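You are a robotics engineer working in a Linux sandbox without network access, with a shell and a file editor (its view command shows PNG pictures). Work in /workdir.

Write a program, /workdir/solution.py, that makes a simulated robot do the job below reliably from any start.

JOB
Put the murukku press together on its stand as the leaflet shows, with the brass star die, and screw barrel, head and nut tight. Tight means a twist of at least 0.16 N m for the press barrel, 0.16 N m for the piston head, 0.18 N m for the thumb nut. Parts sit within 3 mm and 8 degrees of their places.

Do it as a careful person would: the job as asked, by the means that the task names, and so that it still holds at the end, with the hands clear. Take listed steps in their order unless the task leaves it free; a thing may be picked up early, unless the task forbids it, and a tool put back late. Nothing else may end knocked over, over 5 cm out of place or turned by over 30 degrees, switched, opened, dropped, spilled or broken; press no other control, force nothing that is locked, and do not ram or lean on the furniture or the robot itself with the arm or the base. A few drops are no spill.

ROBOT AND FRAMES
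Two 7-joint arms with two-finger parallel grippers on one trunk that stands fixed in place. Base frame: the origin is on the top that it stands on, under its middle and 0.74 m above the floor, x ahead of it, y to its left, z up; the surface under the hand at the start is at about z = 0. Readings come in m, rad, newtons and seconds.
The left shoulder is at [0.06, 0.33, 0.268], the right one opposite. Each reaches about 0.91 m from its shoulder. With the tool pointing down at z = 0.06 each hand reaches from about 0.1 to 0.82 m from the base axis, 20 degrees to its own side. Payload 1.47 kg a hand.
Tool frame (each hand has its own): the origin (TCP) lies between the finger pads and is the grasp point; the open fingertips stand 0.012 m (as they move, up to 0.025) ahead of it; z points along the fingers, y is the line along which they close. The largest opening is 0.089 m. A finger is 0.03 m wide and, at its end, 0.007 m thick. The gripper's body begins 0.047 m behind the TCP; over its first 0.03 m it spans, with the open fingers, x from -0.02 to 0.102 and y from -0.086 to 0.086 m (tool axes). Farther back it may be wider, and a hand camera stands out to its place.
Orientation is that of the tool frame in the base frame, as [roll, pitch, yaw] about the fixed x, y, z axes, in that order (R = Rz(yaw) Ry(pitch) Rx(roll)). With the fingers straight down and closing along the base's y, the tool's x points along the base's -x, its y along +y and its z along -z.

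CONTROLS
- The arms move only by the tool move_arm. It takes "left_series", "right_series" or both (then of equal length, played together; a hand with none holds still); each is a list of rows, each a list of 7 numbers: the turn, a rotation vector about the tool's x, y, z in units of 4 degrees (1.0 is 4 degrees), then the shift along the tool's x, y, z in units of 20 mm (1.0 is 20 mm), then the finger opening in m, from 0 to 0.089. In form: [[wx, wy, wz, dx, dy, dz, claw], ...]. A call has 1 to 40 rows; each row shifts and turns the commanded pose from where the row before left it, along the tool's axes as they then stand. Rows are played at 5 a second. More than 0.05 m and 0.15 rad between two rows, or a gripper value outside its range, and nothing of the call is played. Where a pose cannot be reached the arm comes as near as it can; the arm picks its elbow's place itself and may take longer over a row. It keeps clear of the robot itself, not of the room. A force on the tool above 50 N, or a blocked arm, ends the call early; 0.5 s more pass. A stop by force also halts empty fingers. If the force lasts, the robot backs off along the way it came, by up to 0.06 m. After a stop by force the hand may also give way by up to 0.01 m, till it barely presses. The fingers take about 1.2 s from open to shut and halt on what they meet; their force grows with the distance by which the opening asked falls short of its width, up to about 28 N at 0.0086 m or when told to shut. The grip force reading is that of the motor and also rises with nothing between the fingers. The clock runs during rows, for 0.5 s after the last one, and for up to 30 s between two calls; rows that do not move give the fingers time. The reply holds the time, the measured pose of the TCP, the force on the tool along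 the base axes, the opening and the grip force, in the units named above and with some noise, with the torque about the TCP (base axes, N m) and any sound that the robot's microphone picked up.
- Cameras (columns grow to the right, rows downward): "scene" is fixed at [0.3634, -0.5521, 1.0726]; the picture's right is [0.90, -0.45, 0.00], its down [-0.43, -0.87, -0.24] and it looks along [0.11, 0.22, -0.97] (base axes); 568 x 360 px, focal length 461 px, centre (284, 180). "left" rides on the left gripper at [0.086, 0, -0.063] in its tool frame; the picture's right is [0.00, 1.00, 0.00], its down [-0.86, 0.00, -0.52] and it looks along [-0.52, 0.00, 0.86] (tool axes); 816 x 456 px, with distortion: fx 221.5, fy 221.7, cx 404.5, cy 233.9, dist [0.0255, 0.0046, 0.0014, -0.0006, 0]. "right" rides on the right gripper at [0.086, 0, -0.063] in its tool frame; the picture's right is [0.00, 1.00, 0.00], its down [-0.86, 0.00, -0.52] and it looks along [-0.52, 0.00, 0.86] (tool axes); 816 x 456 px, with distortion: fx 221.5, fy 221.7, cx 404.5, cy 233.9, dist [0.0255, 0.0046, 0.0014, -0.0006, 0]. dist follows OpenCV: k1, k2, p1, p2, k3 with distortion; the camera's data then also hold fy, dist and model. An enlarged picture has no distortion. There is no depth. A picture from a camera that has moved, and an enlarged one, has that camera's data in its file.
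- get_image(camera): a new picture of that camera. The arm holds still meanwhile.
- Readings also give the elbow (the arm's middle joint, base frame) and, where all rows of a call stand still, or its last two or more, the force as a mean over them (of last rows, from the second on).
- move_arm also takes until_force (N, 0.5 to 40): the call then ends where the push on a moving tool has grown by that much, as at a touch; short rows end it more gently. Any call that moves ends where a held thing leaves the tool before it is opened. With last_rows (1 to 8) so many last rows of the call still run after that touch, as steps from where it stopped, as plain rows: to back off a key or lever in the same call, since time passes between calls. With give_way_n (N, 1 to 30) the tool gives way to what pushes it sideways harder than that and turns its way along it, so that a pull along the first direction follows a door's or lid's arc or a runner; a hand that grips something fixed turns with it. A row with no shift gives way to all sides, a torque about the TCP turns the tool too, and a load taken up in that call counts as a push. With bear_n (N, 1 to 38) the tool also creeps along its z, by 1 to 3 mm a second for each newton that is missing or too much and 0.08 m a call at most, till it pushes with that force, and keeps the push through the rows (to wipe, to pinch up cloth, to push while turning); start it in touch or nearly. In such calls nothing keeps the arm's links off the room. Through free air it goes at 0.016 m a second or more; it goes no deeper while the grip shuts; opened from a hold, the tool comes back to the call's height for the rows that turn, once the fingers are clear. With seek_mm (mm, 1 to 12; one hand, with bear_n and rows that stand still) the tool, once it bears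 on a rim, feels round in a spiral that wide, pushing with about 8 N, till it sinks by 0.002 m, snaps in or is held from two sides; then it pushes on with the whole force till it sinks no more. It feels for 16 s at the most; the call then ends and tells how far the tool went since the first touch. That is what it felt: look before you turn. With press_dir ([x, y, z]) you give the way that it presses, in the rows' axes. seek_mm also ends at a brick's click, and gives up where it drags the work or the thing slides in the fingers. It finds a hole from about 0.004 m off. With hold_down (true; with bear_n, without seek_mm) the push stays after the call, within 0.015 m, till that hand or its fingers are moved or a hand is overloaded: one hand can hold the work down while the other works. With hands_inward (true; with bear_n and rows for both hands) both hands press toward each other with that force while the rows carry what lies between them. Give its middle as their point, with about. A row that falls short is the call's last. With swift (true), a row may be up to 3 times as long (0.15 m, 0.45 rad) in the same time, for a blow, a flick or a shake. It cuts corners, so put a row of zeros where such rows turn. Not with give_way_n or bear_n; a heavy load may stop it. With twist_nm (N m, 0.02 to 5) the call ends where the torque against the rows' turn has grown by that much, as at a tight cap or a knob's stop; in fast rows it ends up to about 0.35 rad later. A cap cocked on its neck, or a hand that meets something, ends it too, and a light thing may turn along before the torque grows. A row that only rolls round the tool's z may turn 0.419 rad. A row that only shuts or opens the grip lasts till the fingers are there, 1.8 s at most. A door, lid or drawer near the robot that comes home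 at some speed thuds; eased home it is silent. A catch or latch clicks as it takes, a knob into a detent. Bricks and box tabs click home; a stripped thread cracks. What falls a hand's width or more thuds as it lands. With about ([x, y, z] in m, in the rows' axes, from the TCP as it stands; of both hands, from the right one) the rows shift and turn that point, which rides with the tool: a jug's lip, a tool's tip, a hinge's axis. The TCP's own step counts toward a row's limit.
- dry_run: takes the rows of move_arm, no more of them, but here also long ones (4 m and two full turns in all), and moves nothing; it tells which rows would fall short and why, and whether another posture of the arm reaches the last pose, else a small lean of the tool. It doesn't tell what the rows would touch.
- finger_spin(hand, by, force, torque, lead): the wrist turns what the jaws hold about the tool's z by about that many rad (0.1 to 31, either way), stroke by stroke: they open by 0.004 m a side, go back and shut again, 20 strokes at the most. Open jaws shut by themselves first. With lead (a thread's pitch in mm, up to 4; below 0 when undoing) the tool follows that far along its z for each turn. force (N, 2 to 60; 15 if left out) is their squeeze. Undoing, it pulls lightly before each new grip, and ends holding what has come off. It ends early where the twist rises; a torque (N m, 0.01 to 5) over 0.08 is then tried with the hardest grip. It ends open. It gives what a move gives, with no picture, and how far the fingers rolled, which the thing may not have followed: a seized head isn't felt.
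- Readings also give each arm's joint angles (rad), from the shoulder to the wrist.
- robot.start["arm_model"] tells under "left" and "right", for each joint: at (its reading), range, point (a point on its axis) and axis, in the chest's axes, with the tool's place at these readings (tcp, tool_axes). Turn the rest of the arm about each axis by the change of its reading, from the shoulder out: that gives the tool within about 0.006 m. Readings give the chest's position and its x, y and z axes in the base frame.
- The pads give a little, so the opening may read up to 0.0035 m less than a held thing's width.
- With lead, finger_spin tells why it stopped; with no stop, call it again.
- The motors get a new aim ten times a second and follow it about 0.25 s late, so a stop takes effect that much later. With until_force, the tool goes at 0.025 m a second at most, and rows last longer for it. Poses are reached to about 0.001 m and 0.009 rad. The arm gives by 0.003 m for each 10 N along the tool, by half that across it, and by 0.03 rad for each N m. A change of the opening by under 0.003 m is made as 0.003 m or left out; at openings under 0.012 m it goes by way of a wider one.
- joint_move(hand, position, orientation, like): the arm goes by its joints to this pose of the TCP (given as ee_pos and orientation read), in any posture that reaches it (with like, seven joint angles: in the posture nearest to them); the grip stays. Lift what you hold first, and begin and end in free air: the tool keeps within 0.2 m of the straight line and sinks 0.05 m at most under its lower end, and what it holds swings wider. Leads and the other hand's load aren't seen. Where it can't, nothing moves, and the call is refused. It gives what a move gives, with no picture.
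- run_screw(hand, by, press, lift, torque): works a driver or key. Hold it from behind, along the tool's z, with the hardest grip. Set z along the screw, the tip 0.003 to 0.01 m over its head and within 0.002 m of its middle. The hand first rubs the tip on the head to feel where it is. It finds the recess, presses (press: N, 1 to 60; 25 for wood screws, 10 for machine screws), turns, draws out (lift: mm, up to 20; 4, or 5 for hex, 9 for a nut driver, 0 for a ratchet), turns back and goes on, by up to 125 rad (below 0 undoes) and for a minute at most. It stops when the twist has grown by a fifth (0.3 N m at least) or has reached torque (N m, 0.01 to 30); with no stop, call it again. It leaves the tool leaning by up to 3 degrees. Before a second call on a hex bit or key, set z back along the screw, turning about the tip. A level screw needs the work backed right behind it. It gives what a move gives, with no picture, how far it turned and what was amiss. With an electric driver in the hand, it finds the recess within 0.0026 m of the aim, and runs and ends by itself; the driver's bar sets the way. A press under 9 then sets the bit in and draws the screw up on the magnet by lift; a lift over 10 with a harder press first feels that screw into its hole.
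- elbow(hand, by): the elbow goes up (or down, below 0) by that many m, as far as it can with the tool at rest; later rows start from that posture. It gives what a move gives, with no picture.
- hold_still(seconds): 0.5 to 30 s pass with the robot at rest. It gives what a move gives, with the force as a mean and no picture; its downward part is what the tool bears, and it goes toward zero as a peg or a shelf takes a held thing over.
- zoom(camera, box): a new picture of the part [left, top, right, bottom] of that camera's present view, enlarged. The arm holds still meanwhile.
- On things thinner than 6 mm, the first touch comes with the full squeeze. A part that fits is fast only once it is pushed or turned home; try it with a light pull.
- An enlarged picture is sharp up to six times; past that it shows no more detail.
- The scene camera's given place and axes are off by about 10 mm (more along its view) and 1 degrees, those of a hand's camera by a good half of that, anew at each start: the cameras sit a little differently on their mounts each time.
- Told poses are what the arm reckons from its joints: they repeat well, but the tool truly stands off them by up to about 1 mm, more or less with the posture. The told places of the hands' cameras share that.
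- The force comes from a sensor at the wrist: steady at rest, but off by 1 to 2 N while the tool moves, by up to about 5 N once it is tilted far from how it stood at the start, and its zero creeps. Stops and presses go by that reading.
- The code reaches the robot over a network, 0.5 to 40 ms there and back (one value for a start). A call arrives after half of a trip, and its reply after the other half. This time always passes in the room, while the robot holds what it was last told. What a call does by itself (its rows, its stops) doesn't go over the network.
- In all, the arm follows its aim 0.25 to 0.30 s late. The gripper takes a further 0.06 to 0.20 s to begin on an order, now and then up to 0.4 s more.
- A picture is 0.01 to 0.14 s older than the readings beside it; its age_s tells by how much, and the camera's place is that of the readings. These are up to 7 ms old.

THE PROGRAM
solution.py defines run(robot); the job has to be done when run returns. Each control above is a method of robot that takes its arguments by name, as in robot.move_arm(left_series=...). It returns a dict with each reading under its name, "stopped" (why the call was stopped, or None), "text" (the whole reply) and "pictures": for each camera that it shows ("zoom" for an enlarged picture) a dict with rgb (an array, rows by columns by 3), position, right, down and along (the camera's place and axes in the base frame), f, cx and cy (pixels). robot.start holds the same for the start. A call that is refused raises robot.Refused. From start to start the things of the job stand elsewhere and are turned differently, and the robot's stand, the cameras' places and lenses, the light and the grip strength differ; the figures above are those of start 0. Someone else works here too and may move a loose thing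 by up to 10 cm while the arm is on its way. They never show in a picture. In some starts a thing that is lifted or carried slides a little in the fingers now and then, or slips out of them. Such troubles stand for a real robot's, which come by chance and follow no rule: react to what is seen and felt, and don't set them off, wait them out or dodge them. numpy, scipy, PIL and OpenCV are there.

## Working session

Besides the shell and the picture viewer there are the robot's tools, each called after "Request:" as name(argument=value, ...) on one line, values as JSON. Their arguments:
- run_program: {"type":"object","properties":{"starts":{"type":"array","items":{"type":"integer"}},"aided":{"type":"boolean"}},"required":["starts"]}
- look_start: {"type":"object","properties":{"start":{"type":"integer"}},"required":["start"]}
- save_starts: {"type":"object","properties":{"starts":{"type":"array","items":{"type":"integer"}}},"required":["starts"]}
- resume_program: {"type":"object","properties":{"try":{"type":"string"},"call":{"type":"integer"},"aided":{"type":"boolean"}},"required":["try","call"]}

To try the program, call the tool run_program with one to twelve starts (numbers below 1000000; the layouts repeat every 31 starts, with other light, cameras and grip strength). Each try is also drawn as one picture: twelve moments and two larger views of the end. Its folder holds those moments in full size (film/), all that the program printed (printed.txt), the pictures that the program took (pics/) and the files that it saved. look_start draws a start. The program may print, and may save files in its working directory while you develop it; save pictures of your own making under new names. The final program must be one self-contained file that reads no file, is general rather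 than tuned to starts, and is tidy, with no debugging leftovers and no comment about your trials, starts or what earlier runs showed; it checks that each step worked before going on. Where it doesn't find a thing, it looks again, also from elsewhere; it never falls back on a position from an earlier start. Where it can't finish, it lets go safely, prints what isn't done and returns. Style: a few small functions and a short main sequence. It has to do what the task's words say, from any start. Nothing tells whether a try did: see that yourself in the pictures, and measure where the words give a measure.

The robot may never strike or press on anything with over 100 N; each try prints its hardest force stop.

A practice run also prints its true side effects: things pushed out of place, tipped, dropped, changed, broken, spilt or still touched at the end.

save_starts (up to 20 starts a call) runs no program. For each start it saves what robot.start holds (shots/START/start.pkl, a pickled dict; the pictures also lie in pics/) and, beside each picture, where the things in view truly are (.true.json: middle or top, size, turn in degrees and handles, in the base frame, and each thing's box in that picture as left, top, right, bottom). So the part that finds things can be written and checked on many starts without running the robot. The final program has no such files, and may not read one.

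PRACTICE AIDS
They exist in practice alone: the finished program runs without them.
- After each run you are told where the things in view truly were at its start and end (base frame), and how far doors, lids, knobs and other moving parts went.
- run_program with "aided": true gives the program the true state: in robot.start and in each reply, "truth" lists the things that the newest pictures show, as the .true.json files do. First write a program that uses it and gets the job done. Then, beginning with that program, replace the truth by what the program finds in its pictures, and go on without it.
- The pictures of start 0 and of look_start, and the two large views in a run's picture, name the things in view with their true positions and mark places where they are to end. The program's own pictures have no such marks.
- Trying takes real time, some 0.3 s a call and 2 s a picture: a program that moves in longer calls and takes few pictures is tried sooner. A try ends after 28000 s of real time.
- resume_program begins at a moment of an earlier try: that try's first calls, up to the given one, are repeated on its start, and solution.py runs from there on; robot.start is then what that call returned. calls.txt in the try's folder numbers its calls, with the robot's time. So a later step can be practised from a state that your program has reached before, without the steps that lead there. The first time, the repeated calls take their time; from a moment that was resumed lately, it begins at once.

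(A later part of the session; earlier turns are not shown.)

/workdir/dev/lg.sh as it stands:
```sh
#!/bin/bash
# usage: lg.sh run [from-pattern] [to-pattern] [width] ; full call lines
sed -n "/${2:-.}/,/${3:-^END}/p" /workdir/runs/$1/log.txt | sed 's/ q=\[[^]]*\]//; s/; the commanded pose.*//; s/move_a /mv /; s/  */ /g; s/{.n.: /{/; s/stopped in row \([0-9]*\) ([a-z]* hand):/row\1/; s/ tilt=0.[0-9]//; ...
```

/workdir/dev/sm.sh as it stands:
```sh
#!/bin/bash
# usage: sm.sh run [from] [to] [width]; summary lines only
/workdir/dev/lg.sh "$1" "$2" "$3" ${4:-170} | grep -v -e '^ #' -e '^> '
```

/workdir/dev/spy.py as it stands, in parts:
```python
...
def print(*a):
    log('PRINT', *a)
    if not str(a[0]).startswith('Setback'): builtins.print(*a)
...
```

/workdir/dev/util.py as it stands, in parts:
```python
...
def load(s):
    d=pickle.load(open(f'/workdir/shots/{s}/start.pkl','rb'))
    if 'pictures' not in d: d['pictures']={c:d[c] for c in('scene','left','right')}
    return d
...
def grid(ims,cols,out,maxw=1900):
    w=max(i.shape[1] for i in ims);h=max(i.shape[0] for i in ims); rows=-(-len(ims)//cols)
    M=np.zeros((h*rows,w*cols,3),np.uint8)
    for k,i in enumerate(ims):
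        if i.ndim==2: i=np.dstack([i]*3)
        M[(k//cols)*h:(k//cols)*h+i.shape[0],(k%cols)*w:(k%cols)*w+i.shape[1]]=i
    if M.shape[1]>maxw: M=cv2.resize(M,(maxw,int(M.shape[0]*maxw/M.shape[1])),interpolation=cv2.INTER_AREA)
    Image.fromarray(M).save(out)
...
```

```bash
cd /workdir; dev/sm.sh 032_start11 "STEP -1" "END" 150 | grep -v -e 'choose_plan' -e 'fit fit_stack' -e '^< ' | head -130
```

```text
==== STEP -1 call 55
 = inspect barrel True [0.6609 0.3642 0.0387] tilt 89.1 true [0.662, 0.366, 0.037] tilt 90 yaw 161.0
 fit last_look barrel 0.88 [0.0012 0.0007 0. -0. 0. 0.0075]
 fit look_in_hand barrel 0.94 [0.0005 -0.0006 -0.0018 0.0026 0.0003 0. ]
 = look_in_hand barrel None slid [0. 0. 0. 0. 0. 0.] [0.3501 0.4125 0.0885] true [0.351, 0.414, 0.09] tilt 1 yaw -117.0
==== STEP 0 ring in the stand call 76 real 311 cpu 56
 = inspect ring True [0.5489 0.2384 0.0193] tilt 19.8 true [0.549, 0.24, 0.018] tilt 21 yaw -77.0
 fit last_look ring 0.95 [-0.0004 -0.0006 -0. 0. -0. -0.0074]
 fit look_in_hand ring 0.91 [-0.0011 -0.0039 -0.0019 -0.0181 0.007 -0.0001]
 = look_in_hand ring None slid [0. 0. 0. 0. 0. 0.] [0.4796 0.1831 0.0477] true [0.48, 0.183, 0.046] tilt 2 yaw -82.0
 = gauge_stack [0.3297 0.1836 -0. ] stand [0.3297 0.1836] true [0.33, 0.184, 0.011] tilt 0 yaw 172.0 | true [0.33, 0.184, 0.011] tilt 0 yaw 172.0
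 = inspect ring True [0.4802 0.1831 0.008 ] tilt 0.0 true [0.481, 0.184, 0.008] tilt 0 yaw -83.0
 fit last_look ring 0.85 [-0.0013 0.0006 0. 0. 0. 0.0088]
 fit check_press stand 1.00 [-0.0002 0.0008 -0. -0. -0. 0.0327]
 fit look_in_hand ring 0.89 [-0.0009 0.0017 0.0005 0.0425 0.0109 -0. ]
 = look_in_hand ring None slid [0. 0. 0. 0. 0. 0.] [0.3293 0.1843 0.049 ] true [0.33, 0.184, 0.05] tilt 0 yaw -140.0
 = foot_height 0.0303
PRINT Setback: the ring sits askew in the fingers.
 = foot_height 0.0303
 fit look_in_hand ring 0.97 [-0.0002 -0.0008 -0.0007 -0.3074 -0.0887 0.0017]
 = look_in_hand ring None slid [0.0003 -0.0007 -0.0007 -0.3074 -0.0887 0.0017] [0.4804 0.1845 0.0474] true [0.481, 0.182, 0.049] tilt 20 yaw -134.0
 = inspect ring True [0.4808 0.1767 0.008 ] tilt 0.0 true [0.481, 0.179, 0.008] tilt 0 yaw -133.0
 fit last_look ring 0.87 [-0.0016 0.0013 0. 0. 0. -0.0008]
 fit check_press stand 1.00 [-0.0004 0.0006 -0. -0. -0. 0.0453]
 fit look_in_hand ring 0.89 [-0.0015 0.0026 -0.0007 0.04 0.0098 -0.0003]
 = look_in_hand ring None slid [0. 0. 0. 0. 0. 0.] [0.3302 0.184 0.05 ] true [0.33, 0.185, 0.05] tilt 0 yaw 167.0
 = foot_height 0.0275
 = foot_height 0.0221
 = foot_height 0.0220
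 = foot_height 0.0218
 = foot_height 0.0214
 = foot_height 0.0218
 = foot_height 0.0228
 = foot_height 0.0224
 = foot_height 0.0223
 = foot_height 0.0221
 = foot_height 0.0218
 = foot_height 0.0216
 = foot_height 0.0214
 = foot_height 0.0215
 = foot_height 0.0222
 = foot_height 0.0222
 = foot_height 0.0228
 = foot_height 0.0229
 = foot_height 0.0230
 = foot_height 0.0225
 = foot_height 0.0219
 = foot_height 0.0216
 = foot_height 0.0217
 = foot_height 0.0214
 = foot_height 0.0212
 = foot_height 0.0212
 = foot_height 0.0210
 = foot_height 0.0214
 = foot_height 0.0216
 = foot_height 0.0219
 = foot_height 0.0223
 = foot_height 0.0228
 = foot_height 0.0230
 = foot_height 0.0235
 = foot_height 0.0235
 = foot_height 0.0228
 = foot_height 0.0230
 = foot_height 0.0226
PRINT Setback: the ring does not go into its place.
 = foot_height 0.0226
 fit look_in_hand ring 0.96 [-0.0008 -0.0003 0.0046 -0.362 -0.0916 -0.0019]
 = look_in_hand ring None slid [-0. -0.0001 0.0046 -0.362 -0.0916 -0.0019] [0.48 0.1871 0.0519] true [0.481, 0.184, 0.054] tilt 23 yaw 165.0
 = inspect ring True [0.4808 0.1772 0.008 ] tilt 0.0 true [0.481, 0.179, 0.008] tilt 0 yaw 162.0
 fit last_look ring 0.85 [-0.0015 0.0013 0. 0. 0. 0.0184]
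 fit check_press stand 1.00 [-0.0002 0.0005 -0. 0. -0. 0.0267]
 fit look_in_hand ring 0.91 [-0.0014 0.0023 -0.0038 0.0457 0.0113 -0. ]
 = look_in_hand ring None slid [0. 0. 0. 0. 0. 0.] [0.3297 0.184 0.0509] true [0.33, 0.184, 0.048] tilt 0 yaw 116.0
 = foot_height 0.0406
PRINT Setback: the ring sits askew in the fingers.
 = foot_height 0.0406
 fit look_in_hand ring 0.89 [-0.0004 0.0025 -0.0031 0.0432 -0.0013 -0. ]
 = look_in_hand ring None slid [0. 0. 0. 0. 0. 0.] [0.4804 0.1828 0.0479] true [0.48, 0.183, 0.045] tilt 0 yaw 101.0
 = inspect ring True [0.4802 0.1809 0.008 ] tilt 0.0 true [0.481, 0.183, 0.008] tilt 0 yaw 101.0
 fit last_look ring 0.86 [-0.0013 0.0014 0. 0. 0. 0.0103]
 fit check_press stand 1.00 [-0.0007 0.0005 -0. -0. -0. 0.0519]
 fit look_in_hand ring 0.88 [-0.0018 0.0015 -0.0003 0.0432 0.0105 -0.0003]
 = look_in_hand ring None slid [0. 0. 0. 0. 0. 0.] [0.3288 0.1843 0.0497] true [0.328, 0.184, 0.05] tilt 0 yaw 43.0
 = foot_height 0.0272
 = foot_height 0.0219
 = foot_height 0.0222
 = foot_height 0.0216
 = foot_height 0.0216
 = foot_height 0.0217
 = foot_height 0.0217
 = foot_height 0.0220
 = foot_height 0.0222
 = foot_height 0.0218
 = foot_height 0.0216
 = foot_height 0.0212
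 = foot_height 0.0212
 = foot_height 0.0210
 = foot_height 0.0215
 = foot_height 0.0218
 = foot_height 0.0224
 = foot_height 0.0231
 = foot_height 0.0225
 = foot_height 0.0223
 = foot_height 0.0222
 = foot_height 0.0215
 = foot_height 0.0213
 = foot_height 0.0210
 = foot_height 0.0214
 = foot_height 0.0208
 = foot_height 0.0210
 = foot_height 0.0209
 = foot_height 0.0209
 = foot_height 0.0215
 = foot_height 0.0216
 = foot_height 0.0219
 = foot_height 0.0223
 = foot_height 0.0228
 = foot_height 0.0224
 = foot_height 0.0212
 = foot_height 0.0216
 = foot_height 0.0211
PRINT Setback: the ring does not go into its place.
 = foot_height 0.0211
 fit look_in_hand ring 0.97 [0. -0.0011 0.0048 -0.3572 -0.1038 0.0019]
 = look_in_hand ring None slid [0.0003 -0.001 0.0048 -0.3572 -0.1038 0.0019] [0.48 0.1846 0.0518] true [0.481, 0.181, 0.054] tilt 22 yaw 46.0
 = inspect ring True [0.4817 0.1781 0.008 ] tilt 0.0 true [0.482, 0.18, 0.008] tilt 0 yaw 49.0
 fit last_look ring 0.87 [-0.0017 0.0011 0. 0. 0. -0.027 ]
PRINT Setback: the left arm was stopped: row1 the held thing left the tool
 = identify ring True [0.4816 0.1807 0.008 ] tilt 0.0 true [0.482, 0.182, 0.008] tilt 0 yaw 50.0
 = inspect ring True [0.4815 0.1811 0.008 ] tilt 0.0 true [0.482, 0.182, 0.008] tilt 0 yaw 50.0
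```

```bash
cd /workdir; dev/lg.sh 032_start11 "STEP 0" "END" 200 | sed -n 45,125p
```

```text
 #114 mv l {14, until_force: 6} t=221 p=[0.4802 0.1841 0.0277] yaw=163 f=[-0.4 -0.1 0. ] tq=[0.02 -0.06 0. ] w=0.0720 g=0 
 #115 mv l {1} t=223 p=[0.4804 0.1833 0.0278] yaw=163 f=[-0.2 0. 0. ] tq=[0.02 -0.05 -0.01] w=0.0580 g=27 
 #116 mv l {5} t=225 p=[0.4798 0.184 0.0678] yaw=163 f=[-0.4 -0.1 -1.3] tq=[0.02 -0.06 -0.01] w=0.0580 g=27 
 #118 mv l {12} t=228 p=[0.3293 0.1843 0.0694] yaw=105 f=[-0.2 0.1 -1.3] tq=[-0.01 -0.03 0. ] w=0.0580 g=27 
> check_press left
 fit check_press stand 1.00 [-0.0002 0.0008 -0. -0. -0. 0.0327]
> look_in_hand left
 fit look_in_hand ring 0.89 [-0.0009 0.0017 0.0005 0.0425 0.0109 -0. ]
 = look_in_hand ring None slid [0. 0. 0. 0. 0. 0.] [0.3293 0.1843 0.049 ] true [0.33, 0.184, 0.05] tilt 0 yaw -140.0
 #121 mv l {1} t=229 p=[0.3295 0.1842 0.0696] yaw=105 f=[-0.2 0. -1.3] tq=[0. -0.04 0. ] w=0.0580 g=27 
> seat left
 #122 mv l {1} t=230 p=[0.3253 0.1826 0.0701] yaw=105 f=[-0.3 0. -1.2] tq=[0. -0.04 -0.01] w=0.0576 g=26 
 #123 mv l {28, until_force: 3} t=233 p=[0.3249 0.1823 0.0587] yaw=105 f=[-0.4 0.3 -0.1] tq=[-0.01 -0.04 0. ] w=0.0571 g=26 row13 FORCE
 = foot_height 0.0303
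< TROUBLE in seat : the ring sits askew in the fingers
PRINT Setback: the ring sits askew in the fingers.
> recover
 #124 mv l {1} t=234 p=[0.325 0.1823 0.0587] yaw=105 f=[-0.5 0.1 -0.5] tq=[-0.01 -0.04 0. ] w=0.0571 g=26 
 = foot_height 0.0303
 #125 mv l {2} t=235 p=[0.3257 0.1824 0.0712] yaw=105 f=[-0.2 0. -1.2] tq=[0. -0.02 -0.01] w=0.0571 g=26 
> put_down left
 #127 mv l {9} t=240 p=[0.4808 0.1828 0.0689] yaw=105 f=[-0.4 0. -1.1] tq=[-0.01 -0.05 0. ] w=0.0571 g=25 
> look_in_hand left
 fit look_in_hand ring 0.97 [-0.0002 -0.0008 -0.0007 -0.3074 -0.0887 0.0017]
 = look_in_hand ring None slid [0.0003 -0.0007 -0.0007 -0.3074 -0.0887 0.0017] [0.4804 0.1845 0.0474] true [0.481, 0.182, 0.049] tilt 20 yaw -134.0
 #129 mv l {3} t=241 p=[0.4825 0.1744 0.0633] tilt=18.7 yaw=105 f=[-0.2 0.1 -0.9] tq=[-0.02 -0.01 -0.01] w=0.0571 g=26 
 #130 mv l {32, until_force: 3} t=247 p=[0.4824 0.1737 0.0283] tilt=18.4 yaw=105 f=[-0.3 0.5 0.2] tq=[-0.14 -0.02 0.01] w=0.0571 g=26 row26 FORCE
 #131 mv l {1} t=248 p=[0.4824 0.1737 0.0283] tilt=18.3 yaw=105 f=[-0.2 0.3 0.2] tq=[-0.05 -0.02 -0.02] w=0.0716 g=0 
 #132 mv l {5} t=249 p=[0.4894 0.1522 0.0955] tilt=18.3 yaw=105 f=[-0.1 -0.2 0. ] tq=[0.03 -0.01 -0.01] w=0.0716 g=0 
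 = choose_plan ring left True
> inspect ring left
> calibrate left
 #134 mv l {6} t=254 p=[0.4806 0.182 0.1402] yaw=105 f=[-0.2 0. 0. ] tq=[0. -0.02 0. ] w=0.0888 g=0 
 #137 mv l {29} t=261 p=[0.4809 0.1819 0.1399] yaw=-90 f=[-0.1 -0.1 -0.2] tq=[0.02 -0.02 0. ] w=0.0888 g=0 
 = inspect ring True [0.4808 0.1767 0.008 ] tilt 0.0 true [0.481, 0.179, 0.008] tilt 0 yaw -133.0
 = choose_plan ring left True
> pick ring left
 #140 mv l {20} t=268 p=[0.4815 0.1765 0.0989] yaw=165 f=[-0.3 0. -0.2] tq=[0. -0.05 0. ] w=0.0716 g=0 
> last_look ring left
 fit last_look ring 0.87 [-0.0016 0.0013 0. 0. 0. -0.0008]
 #142 mv l {1} t=269 p=[0.4817 0.1765 0.069 ] yaw=165 f=[-0.1 -0.4 0.1] tq=[0.05 -0.02 0. ] w=0.0716 g=0 
 #143 mv l {14, until_force: 6} t=273 p=[0.4815 0.176 0.0284] yaw=165 f=[-0.2 0. -0.1] tq=[-0.01 -0.04 0.01] w=0.0716 g=0 
 #144 mv l {1} t=275 p=[0.4814 0.1764 0.0285] yaw=165 f=[-0.2 -0.3 -0.1] tq=[0. -0.06 0. ] w=0.0576 g=28 
 #145 mv l {4} t=276 p=[0.4811 0.1765 0.0677] yaw=165 f=[-0.4 0. -1.3] tq=[0. -0.07 0. ] w=0.0576 g=28 
 #147 mv l {12} t=280 p=[0.3303 0.1839 0.0704] yaw=105 f=[-0.4 0. -1.2] tq=[0. -0.06 0. ] w=0.0576 g=27 
> check_press left
 fit check_press stand 1.00 [-0.0004 0.0006 -0. -0. -0. 0.0453]
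> look_in_hand left
 fit look_in_hand ring 0.89 [-0.0015 0.0026 -0.0007 0.04 0.0098 -0.0003]
 = look_in_hand ring None slid [0. 0. 0. 0. 0. 0.] [0.3302 0.184 0.05 ] true [0.33, 0.185, 0.05] tilt 0 yaw 167.0
 #150 mv l {1} t=280 p=[0.3305 0.184 0.0705] yaw=105 f=[-0.3 0. -1. ] tq=[-0.02 -0.05 0. ] w=0.0576 g=27 
> seat left
 #151 mv l {1} t=281 p=[0.3256 0.1823 0.0705] yaw=105 f=[-0.2 -0.5 -1.2] tq=[0.04 -0.05 -0.01] w=0.0576 g=28 
 #152 mv l {28, until_force: 3} t=285 p=[0.3254 0.1825 0.0559] yaw=105 f=[-0.4 0.6 0.6] tq=[-0.01 -0.06 0. ] w=0.0571 g=26 row18 FORCE
 = foot_height 0.0275
 #153 mv l {2} t=286 p=[0.3295 0.1835 0.0584] yaw=105 f=[-0.4 -0.3 -1.5] tq=[0.03 -0.07 0. ] w=0.0571 g=26 
 #154 mv l {12, until_force: 3} t=288 p=[0.3297 0.1835 0.056 ] yaw=105 f=[-0.8 0.2 0.2] tq=[0. -0.09 0. ] w=0.0571 g=26 row6 FORCE
 = foot_height 0.0221
 #155 mv l {2} t=289 p=[0.3307 0.1828 0.0591] yaw=105 f=[-0.7 -0.2 -1.1] tq=[0.04 -0.11 0.01] w=0.0571 g=26 
 #156 mv l {13, until_force: 3} t=290 p=[0.331 0.183 0.0559] yaw=105 f=[-0.1 -0.2 -0.1] tq=[-0.02 -0.09 0. ] w=0.0571 g=27 row5 FORCE
 = foot_height 0.0220
 #157 mv l {2} t=291 p=[0.3299 0.1845 0.0583] yaw=105 f=[-0.5 -0.2 -1.1] tq=[0.03 -0.08 0. ] w=0.0571 g=26 
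 #158 mv l {12, until_force: 3} t=293 p=[0.3301 0.1842 0.0557] yaw=105 f=[-0.7 0. 0. ] tq=[0.04 -0.09 0. ] w=0.0571 g=26 row6 FORCE
 = foot_height 0.0218
 #159 mv l {2} t=294 p=[0.3289 0.1854 0.0591] yaw=105 f=[-0.4 -0.1 -1.2] tq=[0.02 -0.07 0. ] w=0.0571 g=27 
 #160 mv l {12, until_force: 3} t=296 p=[0.3291 0.1851 0.0553] yaw=105 f=[-0.8 -0.2 0. ] tq=[0.02 -0.11 -0.01] w=0.0571 g=27 row6 FORCE
 = foot_height 0.0214
 #161 mv l {2} t=297 p=[0.3289 0.1842 0.0586] yaw=105 f=[-0.6 -0.3 -1.2] tq=[0.04 -0.08 -0.01] w=0.0571 g=26 
 #162 mv l {12, until_force: 3} t=299 p=[0.3288 0.1842 0.0557] yaw=105 f=[-0.7 0.2 0.1] tq=[-0.02 -0.09 0.01] w=0.0571 g=26 row6 FORCE
 = foot_height 0.0218
 #163 mv l {2} t=300 p=[0.3288 0.1823 0.0587] yaw=105 f=[-0.7 -0.2 -1.1] tq=[0.03 -0.1 0. ] w=0.0571 g=26 
 #164 mv l {12, until_force: 3} t=301 p=[0.3286 0.1818 0.0567] yaw=105 f=[-0.9 0.8 -0.5] tq=[0.01 -0.07 -0.01] w=0.0571 g=26 row4 FORCE
 = foot_height 0.0228
 #165 mv l {2} t=302 p=[0.3305 0.1823 0.0594] yaw=105 f=[-0.7 0. -1.2] tq=[-0.01 -0.11 0. ] w=0.0571 g=26 
 #166 mv l {13, until_force: 3} t=304 p=[0.3303 0.1826 0.0563] yaw=105 f=[-0.4 0.1 -0.2] tq=[-0.02 -0.03 0. ] w=0.0571 g=26 row6 FORCE
 = foot_height 0.0224
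 #167 mv l {2} t=305 p=[0.3324 0.1835 0.0595] yaw=105 f=[-0.6 -0.2 -1.1] tq=[0.03 -0.08 0. ] w=0.0571 g=26 
 #168 mv l {13, until_force: 3} t=306 p=[0.3326 0.1832 0.0562] yaw=105 f=[-0.3 0.3 -0.1] tq=[-0.04 -0.03 -0.01] w=0.0571 g=26 row6 FORCE
 = foot_height 0.0223
 #169 mv l {2} t=307 p=[0.3319 0.1845 0.0586] yaw=105 f=[-0.6 0. -1.2] tq=[0. -0.09 0. ] w=0.0571 g=26 
 #170 mv l {13, until_force: 3} t=309 p=[0.3317 0.185 0.056 ] yaw=105 f=[-0.5 -0.5 -0.3] tq=[0.07 -0.07 0. ] w=0.0571 g=26 row5 FORCE
```

```bash
cd /workdir; dev/lg.sh 032_start11 "STEP 0" "END" 200 | grep -n -e "row1 the held" -e "left the tool" -e "0.0406" | head -20; dev/lg.sh 032_start11 "STEP 0" "END" 200 | grep -B8 -m1 "0.0406"; cat dev/util.py | head -60; ls runs/032_start11 runs/032_start11/pics | head -30
```

```text
252: = foot_height 0.0406
257: = foot_height 0.0406
436: #384 mv l {11} t=610 p=[0.482 0.1785 0.072 ] yaw=159 f=[-0.5 -0.1 -0.4] tq=[0.01 -0.08 0. ] w=0.0060 g=1 row1 the held thing left the tool
437:PRINT Setback: the left arm was stopped: row1 the held thing left the tool
460: #406 mv l {5} t=647 p=[0.4821 0.1806 0.0621] yaw=163 f=[0.1 -0.3 -0.3] tq=[0.04 0. -0.01] w=0.0271 g=1 row5 the held thing left the tool
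461:< TROUBLE in pick ring : the left arm was stopped: row5 the held thing left the tool
462:PRINT Setback: the left arm was stopped: row5 the held thing left the tool
485: #428 mv l {5} t=683 p=[0.4808 0.1797 0.0681] yaw=156 f=[-0.1 -0.3 -0.1] tq=[0.04 -0.04 0. ] w=0.0464 g=1 row5 the held thing left the tool
486:< TROUBLE in pick ring : the left arm was stopped: row5 the held thing left the tool
487:PRINT Setback: the left arm was stopped: row5 the held thing left the tool
584: #505 mv l {16} t=815 p=[0.4788 0.338 0.0804] tilt=1.7 yaw=168 f=[-0.1 0.1 -0.3] tq=[-0.02 -0.02 0.01] w=0.0256 g=2 row5 the held thing left the tool
585:PRINT Setback: the left arm was stopped: row5 the held thing left the tool
610: #529 mv l {11} t=863 p=[0.5117 0.3994 0.0796] tilt=4.4 yaw=-165 f=[0. -0.3 -0.2] tq=[0.05 -0.02 0.01] w=0.0000 g=22 row1 the held thing left the tool
611:< TROUBLE in put_down : the left arm was stopped: row1 the held thing left the tool
612:PRINT Setback: the left arm was stopped: row1 the held thing left the tool
661: #573 mv l {5} t=957 p=[0.4297 0.5221 0.0376] yaw=-152 f=[-0.1 -0.1 -0.5] tq=[0.02 -0.03 0. ] w=0.0248 g=1 row3 the held thing left the tool
662:< TROUBLE in pick star die : the left arm was stopped: row3 the held thing left the tool
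663:PRINT Setback: the left arm was stopped: row3 the held thing left the tool
709: #613 mv l {5} t=1031 p=[0.4286 0.5287 0.045 ] yaw=-158 f=[-0.1 0. -0.6] tq=[0. -0.03 0. ] w=0.0216 g=1 row3 the held thing left the tool
710:< TROUBLE in pick star die : the left arm was stopped: row3 the held thing left the tool
 fit check_press stand 1.00 [-0.0002 0.0005 -0. 0. -0. 0.0267]
> look_in_hand left
 fit look_in_hand ring 0.91 [-0.0014 0.0023 -0.0038 0.0457 0.0113 -0. ]
 = look_in_hand ring None slid [0. 0. 0. 0. 0. 0.] [0.3297 0.184 0.0509] true [0.33, 0.184, 0.048] tilt 0 yaw 116.0
 #254 mv l {1} t=425 p=[0.3297 0.1839 0.0708] yaw=105 f=[-0.4 0. -1.4] tq=[0.01 -0.07 -0.01] w=0.0569 g=27 
> seat left
 #255 mv l {1} t=426 p=[0.3252 0.1828 0.0701] yaw=105 f=[-0.5 0. -1.4] tq=[0. -0.08 0. ] w=0.0569 g=26 
 #256 mv l {28, until_force: 3} t=427 p=[0.3253 0.1827 0.069 ] yaw=105 f=[-0.3 -0.1 -0.1] tq=[0. -0.04 0. ] w=0.0569 g=26 row4 FORCE
 = foot_height 0.0406
import json,pickle,numpy as np,cv2,sys,os
from PIL import Image
sys.path.insert(0,'/workdir/dev')
np.set_printoptions(precision=4,suppress=True,linewidth=160)
def load(s):
    d=pickle.load(open(f'/workdir/shots/{s}/start.pkl','rb'))
    if 'pictures' not in d: d['pictures']={c:d[c] for c in('scene','left','right')}
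    return d
def true(s):
    T={}
    for ss in {s,s%31,s%31+31}:
      for c in ['scene','left','right']:
        f=f'/workdir/shots/{ss}/pics/000_{c}.true.json'
        if os.path.exists(f):
            for t in json.load(open(f))['things']: T[t['name']]=t
    return T
def proj(pic,P):
    d=np.asarray(P)-pic['position']; z=d@pic['along']
    x=(d@pic['right'])/z; y=(d@pic['down'])/z
    if 'dist' in pic:
        k1,k2,p1,p2,_=pic['dist']; r=x*x+y*y; g=1+k1*r+k2*r*r
        x,y=x*g+2*p1*x*y+p2*(r+2*x*x),y*g+p1*(r+2*y*y)+2*p2*x*y
    return np.stack([pic['cx']+pic['f']*x,pic['cy']+pic.get('fy',pic['f'])*y],-1)
def loadpic(path):
    d=json.load(open(path.replace('.png','.json')))
    d={k:(np.array(v) if isinstance(v,list) else v) for k,v in d.items()}
    d['rgb']=np.array(Image.open(path).convert('RGB')); return d
def grid(ims,cols,out,maxw=1900):
    w=max(i.shape[1] for i in ims);h=max(i.shape[0] for i in ims); rows=-(-len(ims)//cols)
    M=np.zeros((h*rows,w*cols,3),np.uint8)
    for k,i in enumerate(ims):
        if i.ndim==2: i=np.dstack([i]*3)
        M[(k//cols)*h:(k//cols)*h+i.shape[0],(k%cols)*w:(k%cols)*w+i.shape[1]]=i
    if M.shape[1]>maxw: M=cv2.resize(M,(maxw,int(M.shape[0]*maxw/M.shape[1])),interpolation=cv2.INTER_AREA)
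    Image.fromarray(M).save(out)
import glob
def src(files='abcd'):
    g={}
    for f in sorted(glob.glob('/workdir/dev/src/*.py')):
        if os.path.basename(f)[0] in files: exec(compile(open(f).read(),f,'exec'),g)
    return g
def draw(g,view,thing,frame,im=None,col=(0,255,0)):
    if im is None: im=view.rgb.copy()
    for c,P,uv,n in g['outline'](view,thing,frame):
        for u,v in uv:
            if abs(u)<5000 and abs(v)<5000: cv2.circle(im,(int(round(u)),int(round(v))),1,col,-1)
    return im

def run_views(g,run,want=None):
    """Views of a run, rebuilt from its saved pictures; the eyes carry the last calibration."""
    d=glob.glob('/workdir/runs/'+run)[0]; S=pickle.load(open(d+'/shots.pkl','rb'))
    eyes={c:g['Eye'](loadpic(d+'/pics/000_%s.png'%c)) for c in('left','right')}
    files={k:sorted((f for f in glob.glob(d+'/pics/*_%s.png'%k) if '/000_' not in f),key=lambda f:int(os.path.basename(f).split('_')[0])) for k in('zoom','left','right')}
    for sh in S:
        sh['file']=files[sh['kind']].pop(0)
        if want and not want(sh): continue
        p=loadpic(sh['file'])
        sh['view']=g['View'](p,eyes[sh['side']],[g['apply'](sh['pose'],1.03*k) for k in g['gripper_corners'](sh['width'])[:7]])
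    for sh in S: eyes[sh['side']].error=sh['error']
    return S,eyes
runs/032_start11:
calls.txt
ck.pkl
film
film.png
log.txt
pics
printed.txt
shots.pkl
solution.py
start.pkl

runs/032_start11/pics:
000_left.json
000_left.png
000_right.json
000_right.png
000_scene.json
000_scene.png
006_zoom.json
006_zoom.png
010_zoom.json
010_zoom.png
013_zoom.json
013_zoom.png
017_zoom.json
017_zoom.png
020_zoom.json
020_zoom.png
024_zoom.json
```

```bash
cd /workdir; python - <<'E'
import sys; sys.path.insert(0,'dev')
from util import *
S=pickle.load(open('runs/032_start11/shots.pkl','rb'))
fs=sorted(glob.glob('runs/032_start11/pics/*_zoom.png'),key=lambda f:int(os.path.basename(f).split('_')[0]))
Z=[s for s in S if s['kind']=='zoom']
ims=[]
for s,f in zip(Z,fs):
    if s['n'] in (119,120,128,252,253) or (255<s['n']<266):
        print(s['n'],s['tag'],f); ims.append(np.array(Image.open(f).convert('RGB')))
grid(ims,3,'dev/o.png',1700)
E
dev/lg.sh 032_start11 "STEP 0" "END" 200 | sed -n '252,262p;428,437p;455,461p'
```

```text
119 check_press runs/032_start11/pics/140_zoom.png
120 look_in_hand runs/032_start11/pics/141_zoom.png
128 look_in_hand runs/032_start11/pics/150_zoom.png
252 check_press runs/032_start11/pics/284_zoom.png
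253 look_in_hand runs/032_start11/pics/285_zoom.png
261 look_in_hand runs/032_start11/pics/293_zoom.png
 = foot_height 0.0406
< TROUBLE in seat : the ring sits askew in the fingers
PRINT Setback: the ring sits askew in the fingers.
> recover
 #257 mv l {1} t=428 p=[0.3253 0.1827 0.069 ] yaw=105 f=[-0.4 0. -0.3] tq=[0.01 -0.03 -0.01] w=0.0569 g=26 
 = foot_height 0.0406
 #258 mv l {1} t=429 p=[0.3253 0.1826 0.0708] yaw=105 f=[-0.3 -0.3 -1.4] tq=[0.04 -0.07 -0.01] w=0.0569 g=26 
> put_down left
 #260 mv l {9} t=432 p=[0.4804 0.1827 0.0683] yaw=90 f=[-0.3 -0.2 -1.4] tq=[0.03 -0.05 0. ] w=0.0569 g=26 
> look_in_hand left
 fit look_in_hand ring 0.89 [-0.0004 0.0025 -0.0031 0.0432 -0.0013 -0. ]
> pick ring left
 #377 mv l {20} t=601 p=[0.4816 0.1779 0.0986] yaw=159 f=[-0.4 0.2 -0.4] tq=[-0.03 -0.07 0. ] w=0.0716 g=0 
> last_look ring left
 fit last_look ring 0.87 [-0.0017 0.0011 0. 0. 0. -0.027 ]
 #379 mv l {1} t=602 p=[0.4808 0.1782 0.0679] yaw=159 f=[-0.5 -0.2 -0.4] tq=[0.03 -0.07 0. ] w=0.0716 g=0 
 #380 mv l {14, until_force: 6} t=606 p=[0.4814 0.1782 0.0278] yaw=159 f=[-0.3 -0.1 -0.3] tq=[0.01 -0.06 0.01] w=0.0716 g=0 
 #381 mv l {1} t=607 p=[0.4816 0.1784 0.0281] yaw=159 f=[-0.4 0. 0. ] tq=[0.03 -0.09 0. ] w=0.0580 g=27 
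 #382 mv l {4} t=609 p=[0.4813 0.1784 0.0687] yaw=159 f=[-0.3 -0.1 -0.3] tq=[0. -0.06 -0.01] w=0.0580 g=0 
 #384 mv l {11} t=610 p=[0.482 0.1785 0.072 ] yaw=159 f=[-0.5 -0.1 -0.4] tq=[0.01 -0.08 0. ] w=0.0060 g=1 row1 the held thing left the tool
PRINT Setback: the left arm was stopped: row1 the held thing left the tool
> last_look ring left
 fit last_look ring 0.88 [-0.0011 0.0002 0. 0. 0. 0.0154]
 #403 mv l {1} t=640 p=[0.4816 0.1805 0.0682] yaw=163 f=[-0.4 0.3 -0.2] tq=[-0.05 -0.07 0. ] w=0.0720 g=0 
 #404 mv l {14, until_force: 6} t=644 p=[0.4819 0.1807 0.0278] yaw=162 f=[-0.3 0. -0.1] tq=[-0.01 -0.06 0. ] w=0.0720 g=0 
 #405 mv l {1} t=646 p=[0.4821 0.1808 0.028 ] yaw=162 f=[-0.1 0.1 0. ] tq=[-0.03 -0.04 0. ] w=0.0580 g=28 
 #406 mv l {5} t=647 p=[0.4821 0.1806 0.0621] yaw=163 f=[0.1 -0.3 -0.3] tq=[0.04 0. -0.01] w=0.0271 g=1 row5 the held thing left the tool
< TROUBLE in pick ring : the left arm was stopped: row5 the held thing left the tool
```

View /workdir/dev/o.png

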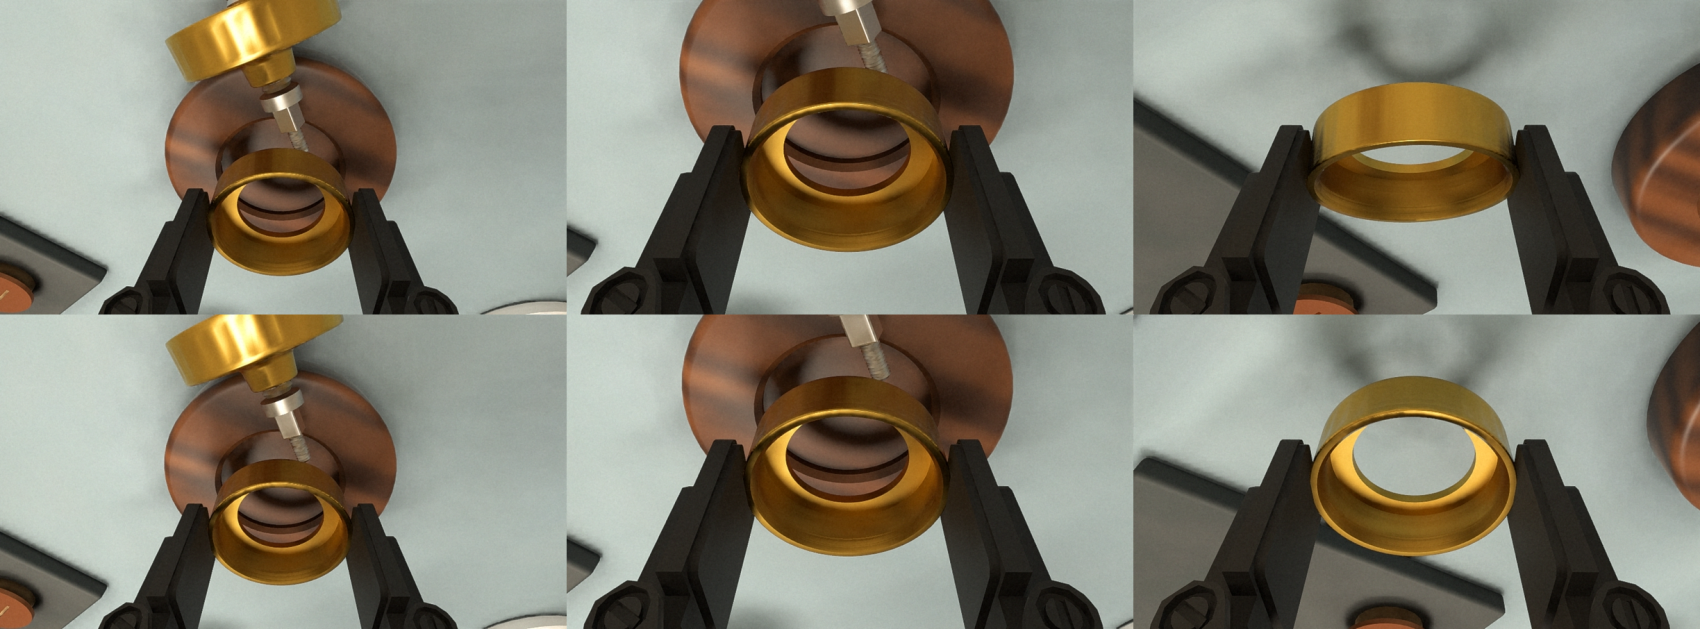

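```bash
cd /workdir; python - <<'E'
import sys; sys.path.insert(0,'dev')
from util import *
S=pickle.load(open('runs/032_start11/shots.pkl','rb'))
last={}
for s in S:
    for k in ('piston head','press stand','press barrel','crank'):
        t=s['truth'].get(k)
        if t and (t['centre'],t['yaw'])!=last.get(k):
            last[k]=(t['centre'],t['yaw']); print(s['n'],s['tag'],k,t['centre'],t['tilt'],t['yaw'])
E
dev/sm.sh 032_start11 . "STEP -1" | head -20
```

```text
5 survey piston head [0.364, 0.108, 0.028] 83 23.0
5 survey press stand [0.33, 0.184, 0.011] 0 172.0
5 survey press barrel [0.662, 0.366, 0.037] 90 161.0
5 survey crank [0.156, 0.071, 0.035] 0 -3.0
72 look_in_hand press barrel [0.351, 0.414, 0.09] 1 -117.0
80 inspect ring press barrel [0.351, 0.412, 0.048] 0 -117.0
128 look_in_hand piston head [0.363, 0.106, 0.028] 84 11.0
231 look_in_hand piston head [0.364, 0.105, 0.028] 84 12.0
365 look_in_hand piston head [0.366, 0.102, 0.028] 84 8.0
462 look_in_hand piston head [0.367, 0.099, 0.028] 84 1.0
 = fit_mounting 0.92 [0.0027 0.001 -0.0011 0.001 -0.0078 0.0002]
 = identify barrel True [0.6613 0.3649 0.0379] tilt 90.0 true [0.662, 0.366, 0.037] tilt 90 yaw 161.0
 = identify ring True [0.5484 0.2386 0.0181] tilt 20.3 true [0.549, 0.24, 0.018] tilt 21 yaw -77.0
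 = identify head True [0.3636 0.1075 0.0288] tilt 83.6 true [0.364, 0.108, 0.028] tilt 83 yaw 23.0
 = identify star die True [0.5397 0.402 0.0222] tilt 0.0 true [0.54, 0.403, 0.022] tilt 0 yaw -123.0
 = identify crank True [0.1546 0.0702 0.035 ] tilt 0.0 true [0.156, 0.071, 0.035] tilt 0 yaw -3.0
 = identify nut True [0.1003 -0.1819 0.007 ] tilt 0.0 true [0.1, -0.181, 0.007] tilt 0 yaw 38.0
 = identify copper die True [0.4969 0.3339 0.0222] tilt 0.0 true [0.497, 0.336, 0.022] tilt 0 yaw -123.0
 = identify steel die True [0.5829 0.4697 0.0222] tilt 0.0 true [0.583, 0.471, 0.022] tilt 0 yaw -123.0
 = identify washer True [0.0836 -0.0718 0.0225] tilt 0.0 true [0.085, -0.071, 0.023] tilt 0 yaw -135.0
==== STEP -1 call 55
 = choose_plan barrel left False
 = inspect barrel True [0.6609 0.3642 0.0387] tilt 89.1 true [0.662, 0.366, 0.037] tilt 90 yaw 161.0
 = choose_plan barrel left False
 fit last_look barrel 0.88 [0.0012 0.0007 0. -0. 0. 0.0075]
 fit look_in_hand barrel 0.94 [0.0005 -0.0006 -0.0018 0.0026 0.0003 0. ]
 = look_in_hand barrel None slid [0. 0. 0. 0. 0. 0.] [0.3501 0.4125 0.0885] true [0.351, 0.414, 0.09] tilt 1 yaw -117.0
==== STEP 0 ring in the stand call 76 real 311 cpu 56
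 = choose_plan ring left False
 = inspect ring True [0.5489 0.2384 0.0193] tilt 19.8 true [0.549, 0.24, 0.018] tilt 21 yaw -77.0
```

```bash
cd /workdir; dev/sm.sh 032_start11 "STEP 1" "END" 150 | grep -v -e 'choose_plan' -e 'fit fit_stack' -e '^< ' | head -70;  dev/lg.sh 032_start11 "STEP 1" "END" 220 | grep -i -B3 -A1 "50 N\|above" | head -20
```

```text
==== STEP 1 star die in the ring call 490 real 1056 cpu 123
 = inspect star die True [0.5392 0.4018 0.0222] tilt 0.0 true [0.54, 0.403, 0.022] tilt 0 yaw -123.0
 fit last_look star die 1.00 [-0.0008 -0. 0. -0. 0. 0.1067]
PRINT Setback: the left arm was stopped: row5 the held thing left the tool
 = identify star die True [0.5114 0.399 0.0222] tilt 0.0 true [0.513, 0.4, 0.02] tilt 16 yaw -123.0
 = inspect star die True [0.513 0.3991 0.0219] tilt 14.5 true [0.513, 0.4, 0.02] tilt 16 yaw -123.0
 fit last_look star die 1.00 [-0.0001 -0.0004 0. -0. 0. 0.0398]
PRINT Setback: the left arm was stopped: row1 the held thing left the tool
 = identify star die True [0.5171 0.403 0.0212] tilt 14.8 true [0.517, 0.405, 0.021] tilt 18 yaw -121.0
 = inspect star die True [0.517 0.4036 0.0232] tilt 17.9 true [0.517, 0.405, 0.021] tilt 18 yaw -121.0
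 fit last_look star die 1.00 [0.0003 -0.0001 0. 0. 0. 0.0273]
 fit look_in_hand star die 1.00 [-0.0012 -0.0012 -0.0012 0.0028 -0.0061 0.0008]
 = look_in_hand star die None slid [0. 0. 0. 0. 0. 0.] [0.4295 0.5225 0.0472] true [0.43, 0.523, 0.045] tilt 15 yaw -123.0
 = inspect star die True [0.4297 0.5223 0.0012] tilt 0.0 true [0.43, 0.523, 0.001] tilt 0 yaw -124.0
 fit last_look star die 1.00 [-0.001 -0.0007 0. -0. 0. -0.0489]
PRINT Setback: the left arm was stopped: row3 the held thing left the tool
 = identify star die True [0.4336 0.519 0.0012] tilt 0.0 true [0.434, 0.52, 0.001] tilt 0 yaw -126.0
 = inspect star die True [0.433 0.5194 0.0012] tilt 0.0 true [0.434, 0.52, 0.001] tilt 0 yaw -126.0
 fit last_look star die 1.00 [-0.0005 -0.001 0. -0. 0. -0.0509]
PRINT Setback: the fingers have missed the star die.
 = inspect star die True [0.4282 0.5286 0.0012] tilt 0.0 true [0.428, 0.53, 0.001] tilt 0 yaw -126.0
 fit last_look star die 1.00 [-0.0014 -0.0005 0. -0. 0. -0.0153]
PRINT Setback: the left arm was stopped: row3 the held thing left the tool
 = identify star die True [0.4247 0.5317 0.0012] tilt 0.0 true [0.425, 0.533, 0.001] tilt 0 yaw -124.0
 = inspect star die True [0.4244 0.5318 0.0012] tilt 0.0 true [0.425, 0.533, 0.001] tilt 0 yaw -124.0
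 fit last_look star die 1.00 [-0.0006 -0.0008 0. -0. 0. -0.0263]
PRINT Setback: the left arm was stopped: row3 the held thing left the tool
 = identify star die True [0.4254 0.5306 0.0012] tilt 0.0 true [0.426, 0.532, 0.001] tilt 0 yaw -123.0
 = inspect star die True [0.4255 0.5303 0.0012] tilt 0.0 true [0.426, 0.532, 0.001] tilt 0 yaw -123.0
 fit last_look star die 1.00 [-0.0009 -0.0006 0. -0. 0. -0.0296]
PRINT Setback: the left arm was stopped: row2 the force on the tool passed its limit at 50 N (the readings are from after the stop)
 = identify star die True [0.42 0.5451 0.0012] tilt 0.0 true [0.421, 0.546, 0.001] tilt 0 yaw -119.0
 = inspect star die True [0.4199 0.5453 0.0012] tilt 0.0 true [0.421, 0.546, 0.001] tilt 0 yaw -119.0
 fit last_look star die 1.00 [-0.0005 -0.0011 0. -0. 0. -0.0222]
PRINT Setback: the left arm was stopped: row3 the held thing left the tool
 = identify star die False lost true [0.419, 0.55, 0.001] tilt 0 yaw -114.0
 = identify star die True [0.4183 0.549 0.0012] tilt 0.0 true [0.419, 0.55, 0.001] tilt 0 yaw -114.0
 = inspect star die True [0.4183 0.5485 0.0012] tilt 0.0 true [0.419, 0.55, 0.001] tilt 0 yaw -114.0
 fit last_look star die 1.00 [-0.0007 0.0001 0. -0. 0. -0.0183]
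PRINT Setback: the fingers have missed the star die.
 = inspect star die True [0.4183 0.5537 0.0012] tilt 0.0 true [0.419, 0.555, 0.001] tilt 0 yaw -113.0
 fit last_look star die 1.00 [-0.0009 -0.0007 0. -0. 0. -0.0407]
PRINT Setback: the left arm was stopped: row3 the held thing left the tool
 = identify star die True [0.4147 0.5587 0.0012] tilt 0.0 true [0.415, 0.56, 0.001] tilt 0 yaw -112.0
 = inspect star die True [0.4142 0.5577 0.0012] tilt 0.0 true [0.415, 0.56, 0.001] tilt 0 yaw -112.0
 fit last_look star die 1.00 [-0.0004 -0.0002 0. -0. 0. -0.0456]
PRINT Setback: the fingers have missed the star die.
 = inspect star die True [0.4192 0.5546 0.0012] tilt 0.0 true [0.42, 0.556, 0.001] tilt 0 yaw -115.0
 fit last_look star die 1.00 [-0.0005 -0.0005 0. -0. 0. -0.0117]
PRINT Setback: the fingers have missed the star die.
PRINT Not done: star die in the ring, barrel screwed in, head screwed on, crank on the square, washer on the stud, nut screwed on
END real 1545 cpu 220
 #656 mv l {12, until_force: 6} t=1102 p=[0.4253 0.5303 0.0282] yaw=-156 f=[-0.3 -0.2 -0.7] tq=[0.04 -0.05 0. ] w=0.0569 g=0 
 #657 mv l {21, until_force: 2} t=1106 p=[0.4255 0.5305 0.0218] yaw=-156 f=[-0.3 -0.1 -0.4] tq=[0.02 -0.04 -0.02] w=0.0569 g=0 row17 FORCE
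 #658 mv l {1} t=1108 p=[0.4256 0.5308 0.0235] yaw=-156 f=[1.4 0.2 1.7] tq=[0. -0.03 0. ] w=0.0480 g=28 
 #659 mv l {5} t=1109 p=[0.4247 0.5316 0.0275] yaw=-155 f=[-0.8 1.5 4.3] tq=[0.15 0. 0.02] w=0.0288 g=3 stops so far: 1, the hardest at 50 N | row2 the force on the tool passed its limit at 50 N (the readings are from af
< TROUBLE in pick star die : the left arm was stopped: row2 the force on the tool passed its limit at 50 N (the readings are from after the stop)
PRINT Setback: the left arm was stopped: row2 the force on the tool passed its limit at 50 N (the readings are from after the stop)
> recover
 #660 mv l {1} t=1110 p=[0.4246 0.5303 0.027 ] yaw=-156 f=[-0.6 0.5 5.3] tq=[-0.01 -0.04 -0.01] w=0.0000 g=13 stops so far: 1, the hardest at 50 N
 #661 mv l {1} t=1111 p=[0.4247 0.5304 0.0266] yaw=-156 f=[-0.2 0.1 -0.9] tq=[0. -0.04 -0.01] w=0.0564 g=0 stops so far: 1, the hardest at 50 N
 #662 mv l {5} t=1113 p=[0.4249 0.5301 0.0947] yaw=-156 f=[-0.2 -0.1 -0.8] tq=[0.01 -0.03 -0.01] w=0.0564 g=0 stops so far: 1, the hardest at 50 N
 #663 mv l {1} t=1114 p=[0.4246 0.5312 0.0973] yaw=-156 f=[-0.3 -0.1 -0.8] tq=[0.02 -0.04 -0.02] w=0.0564 g=0 stops so far: 1, the hardest at 50 N
> search star die
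 #665 mv l {8} t=1117 p=[0.5208 0.5559 0.2696] yaw=-165 f=[-0.2 -0.1 -0.9] tq=[0.03 -0.03 -0.01] w=0.0883 g=0 stops so far: 1, the hardest at 50 N
 #668 mv l {29} t=1124 p=[0.4243 0.5309 0.2702] yaw=-0 f=[-0.2 0.2 -0.9] tq=[-0.02 -0.04 -0.01] w=0.0883 g=0 stops so far: 1, the hardest at 50 N
 = identify star die True [0.42 0.5451 0.0012] tilt 0.0 true [0.421, 0.546, 0.001] tilt 0 yaw -119.0
 = choose_plan star die left True
> inspect star die left
> calibrate left
 #671 mv l {6} t=1128 p=[0.4191 0.5453 0.1402] yaw=-0 f=[0. 0. -0.8] tq=[0. -0.02 -0.01] w=0.0883 g=0 stops so far: 1, the hardest at 50 N
 #674 mv l {29} t=1134 p=[0.4198 0.5449 0.1392] yaw=-180 f=[0. 0.3 -1.1] tq=[-0.05 -0.01 -0.01] w=0.0883 g=0 stops so far: 1, the hardest at 50 N
```

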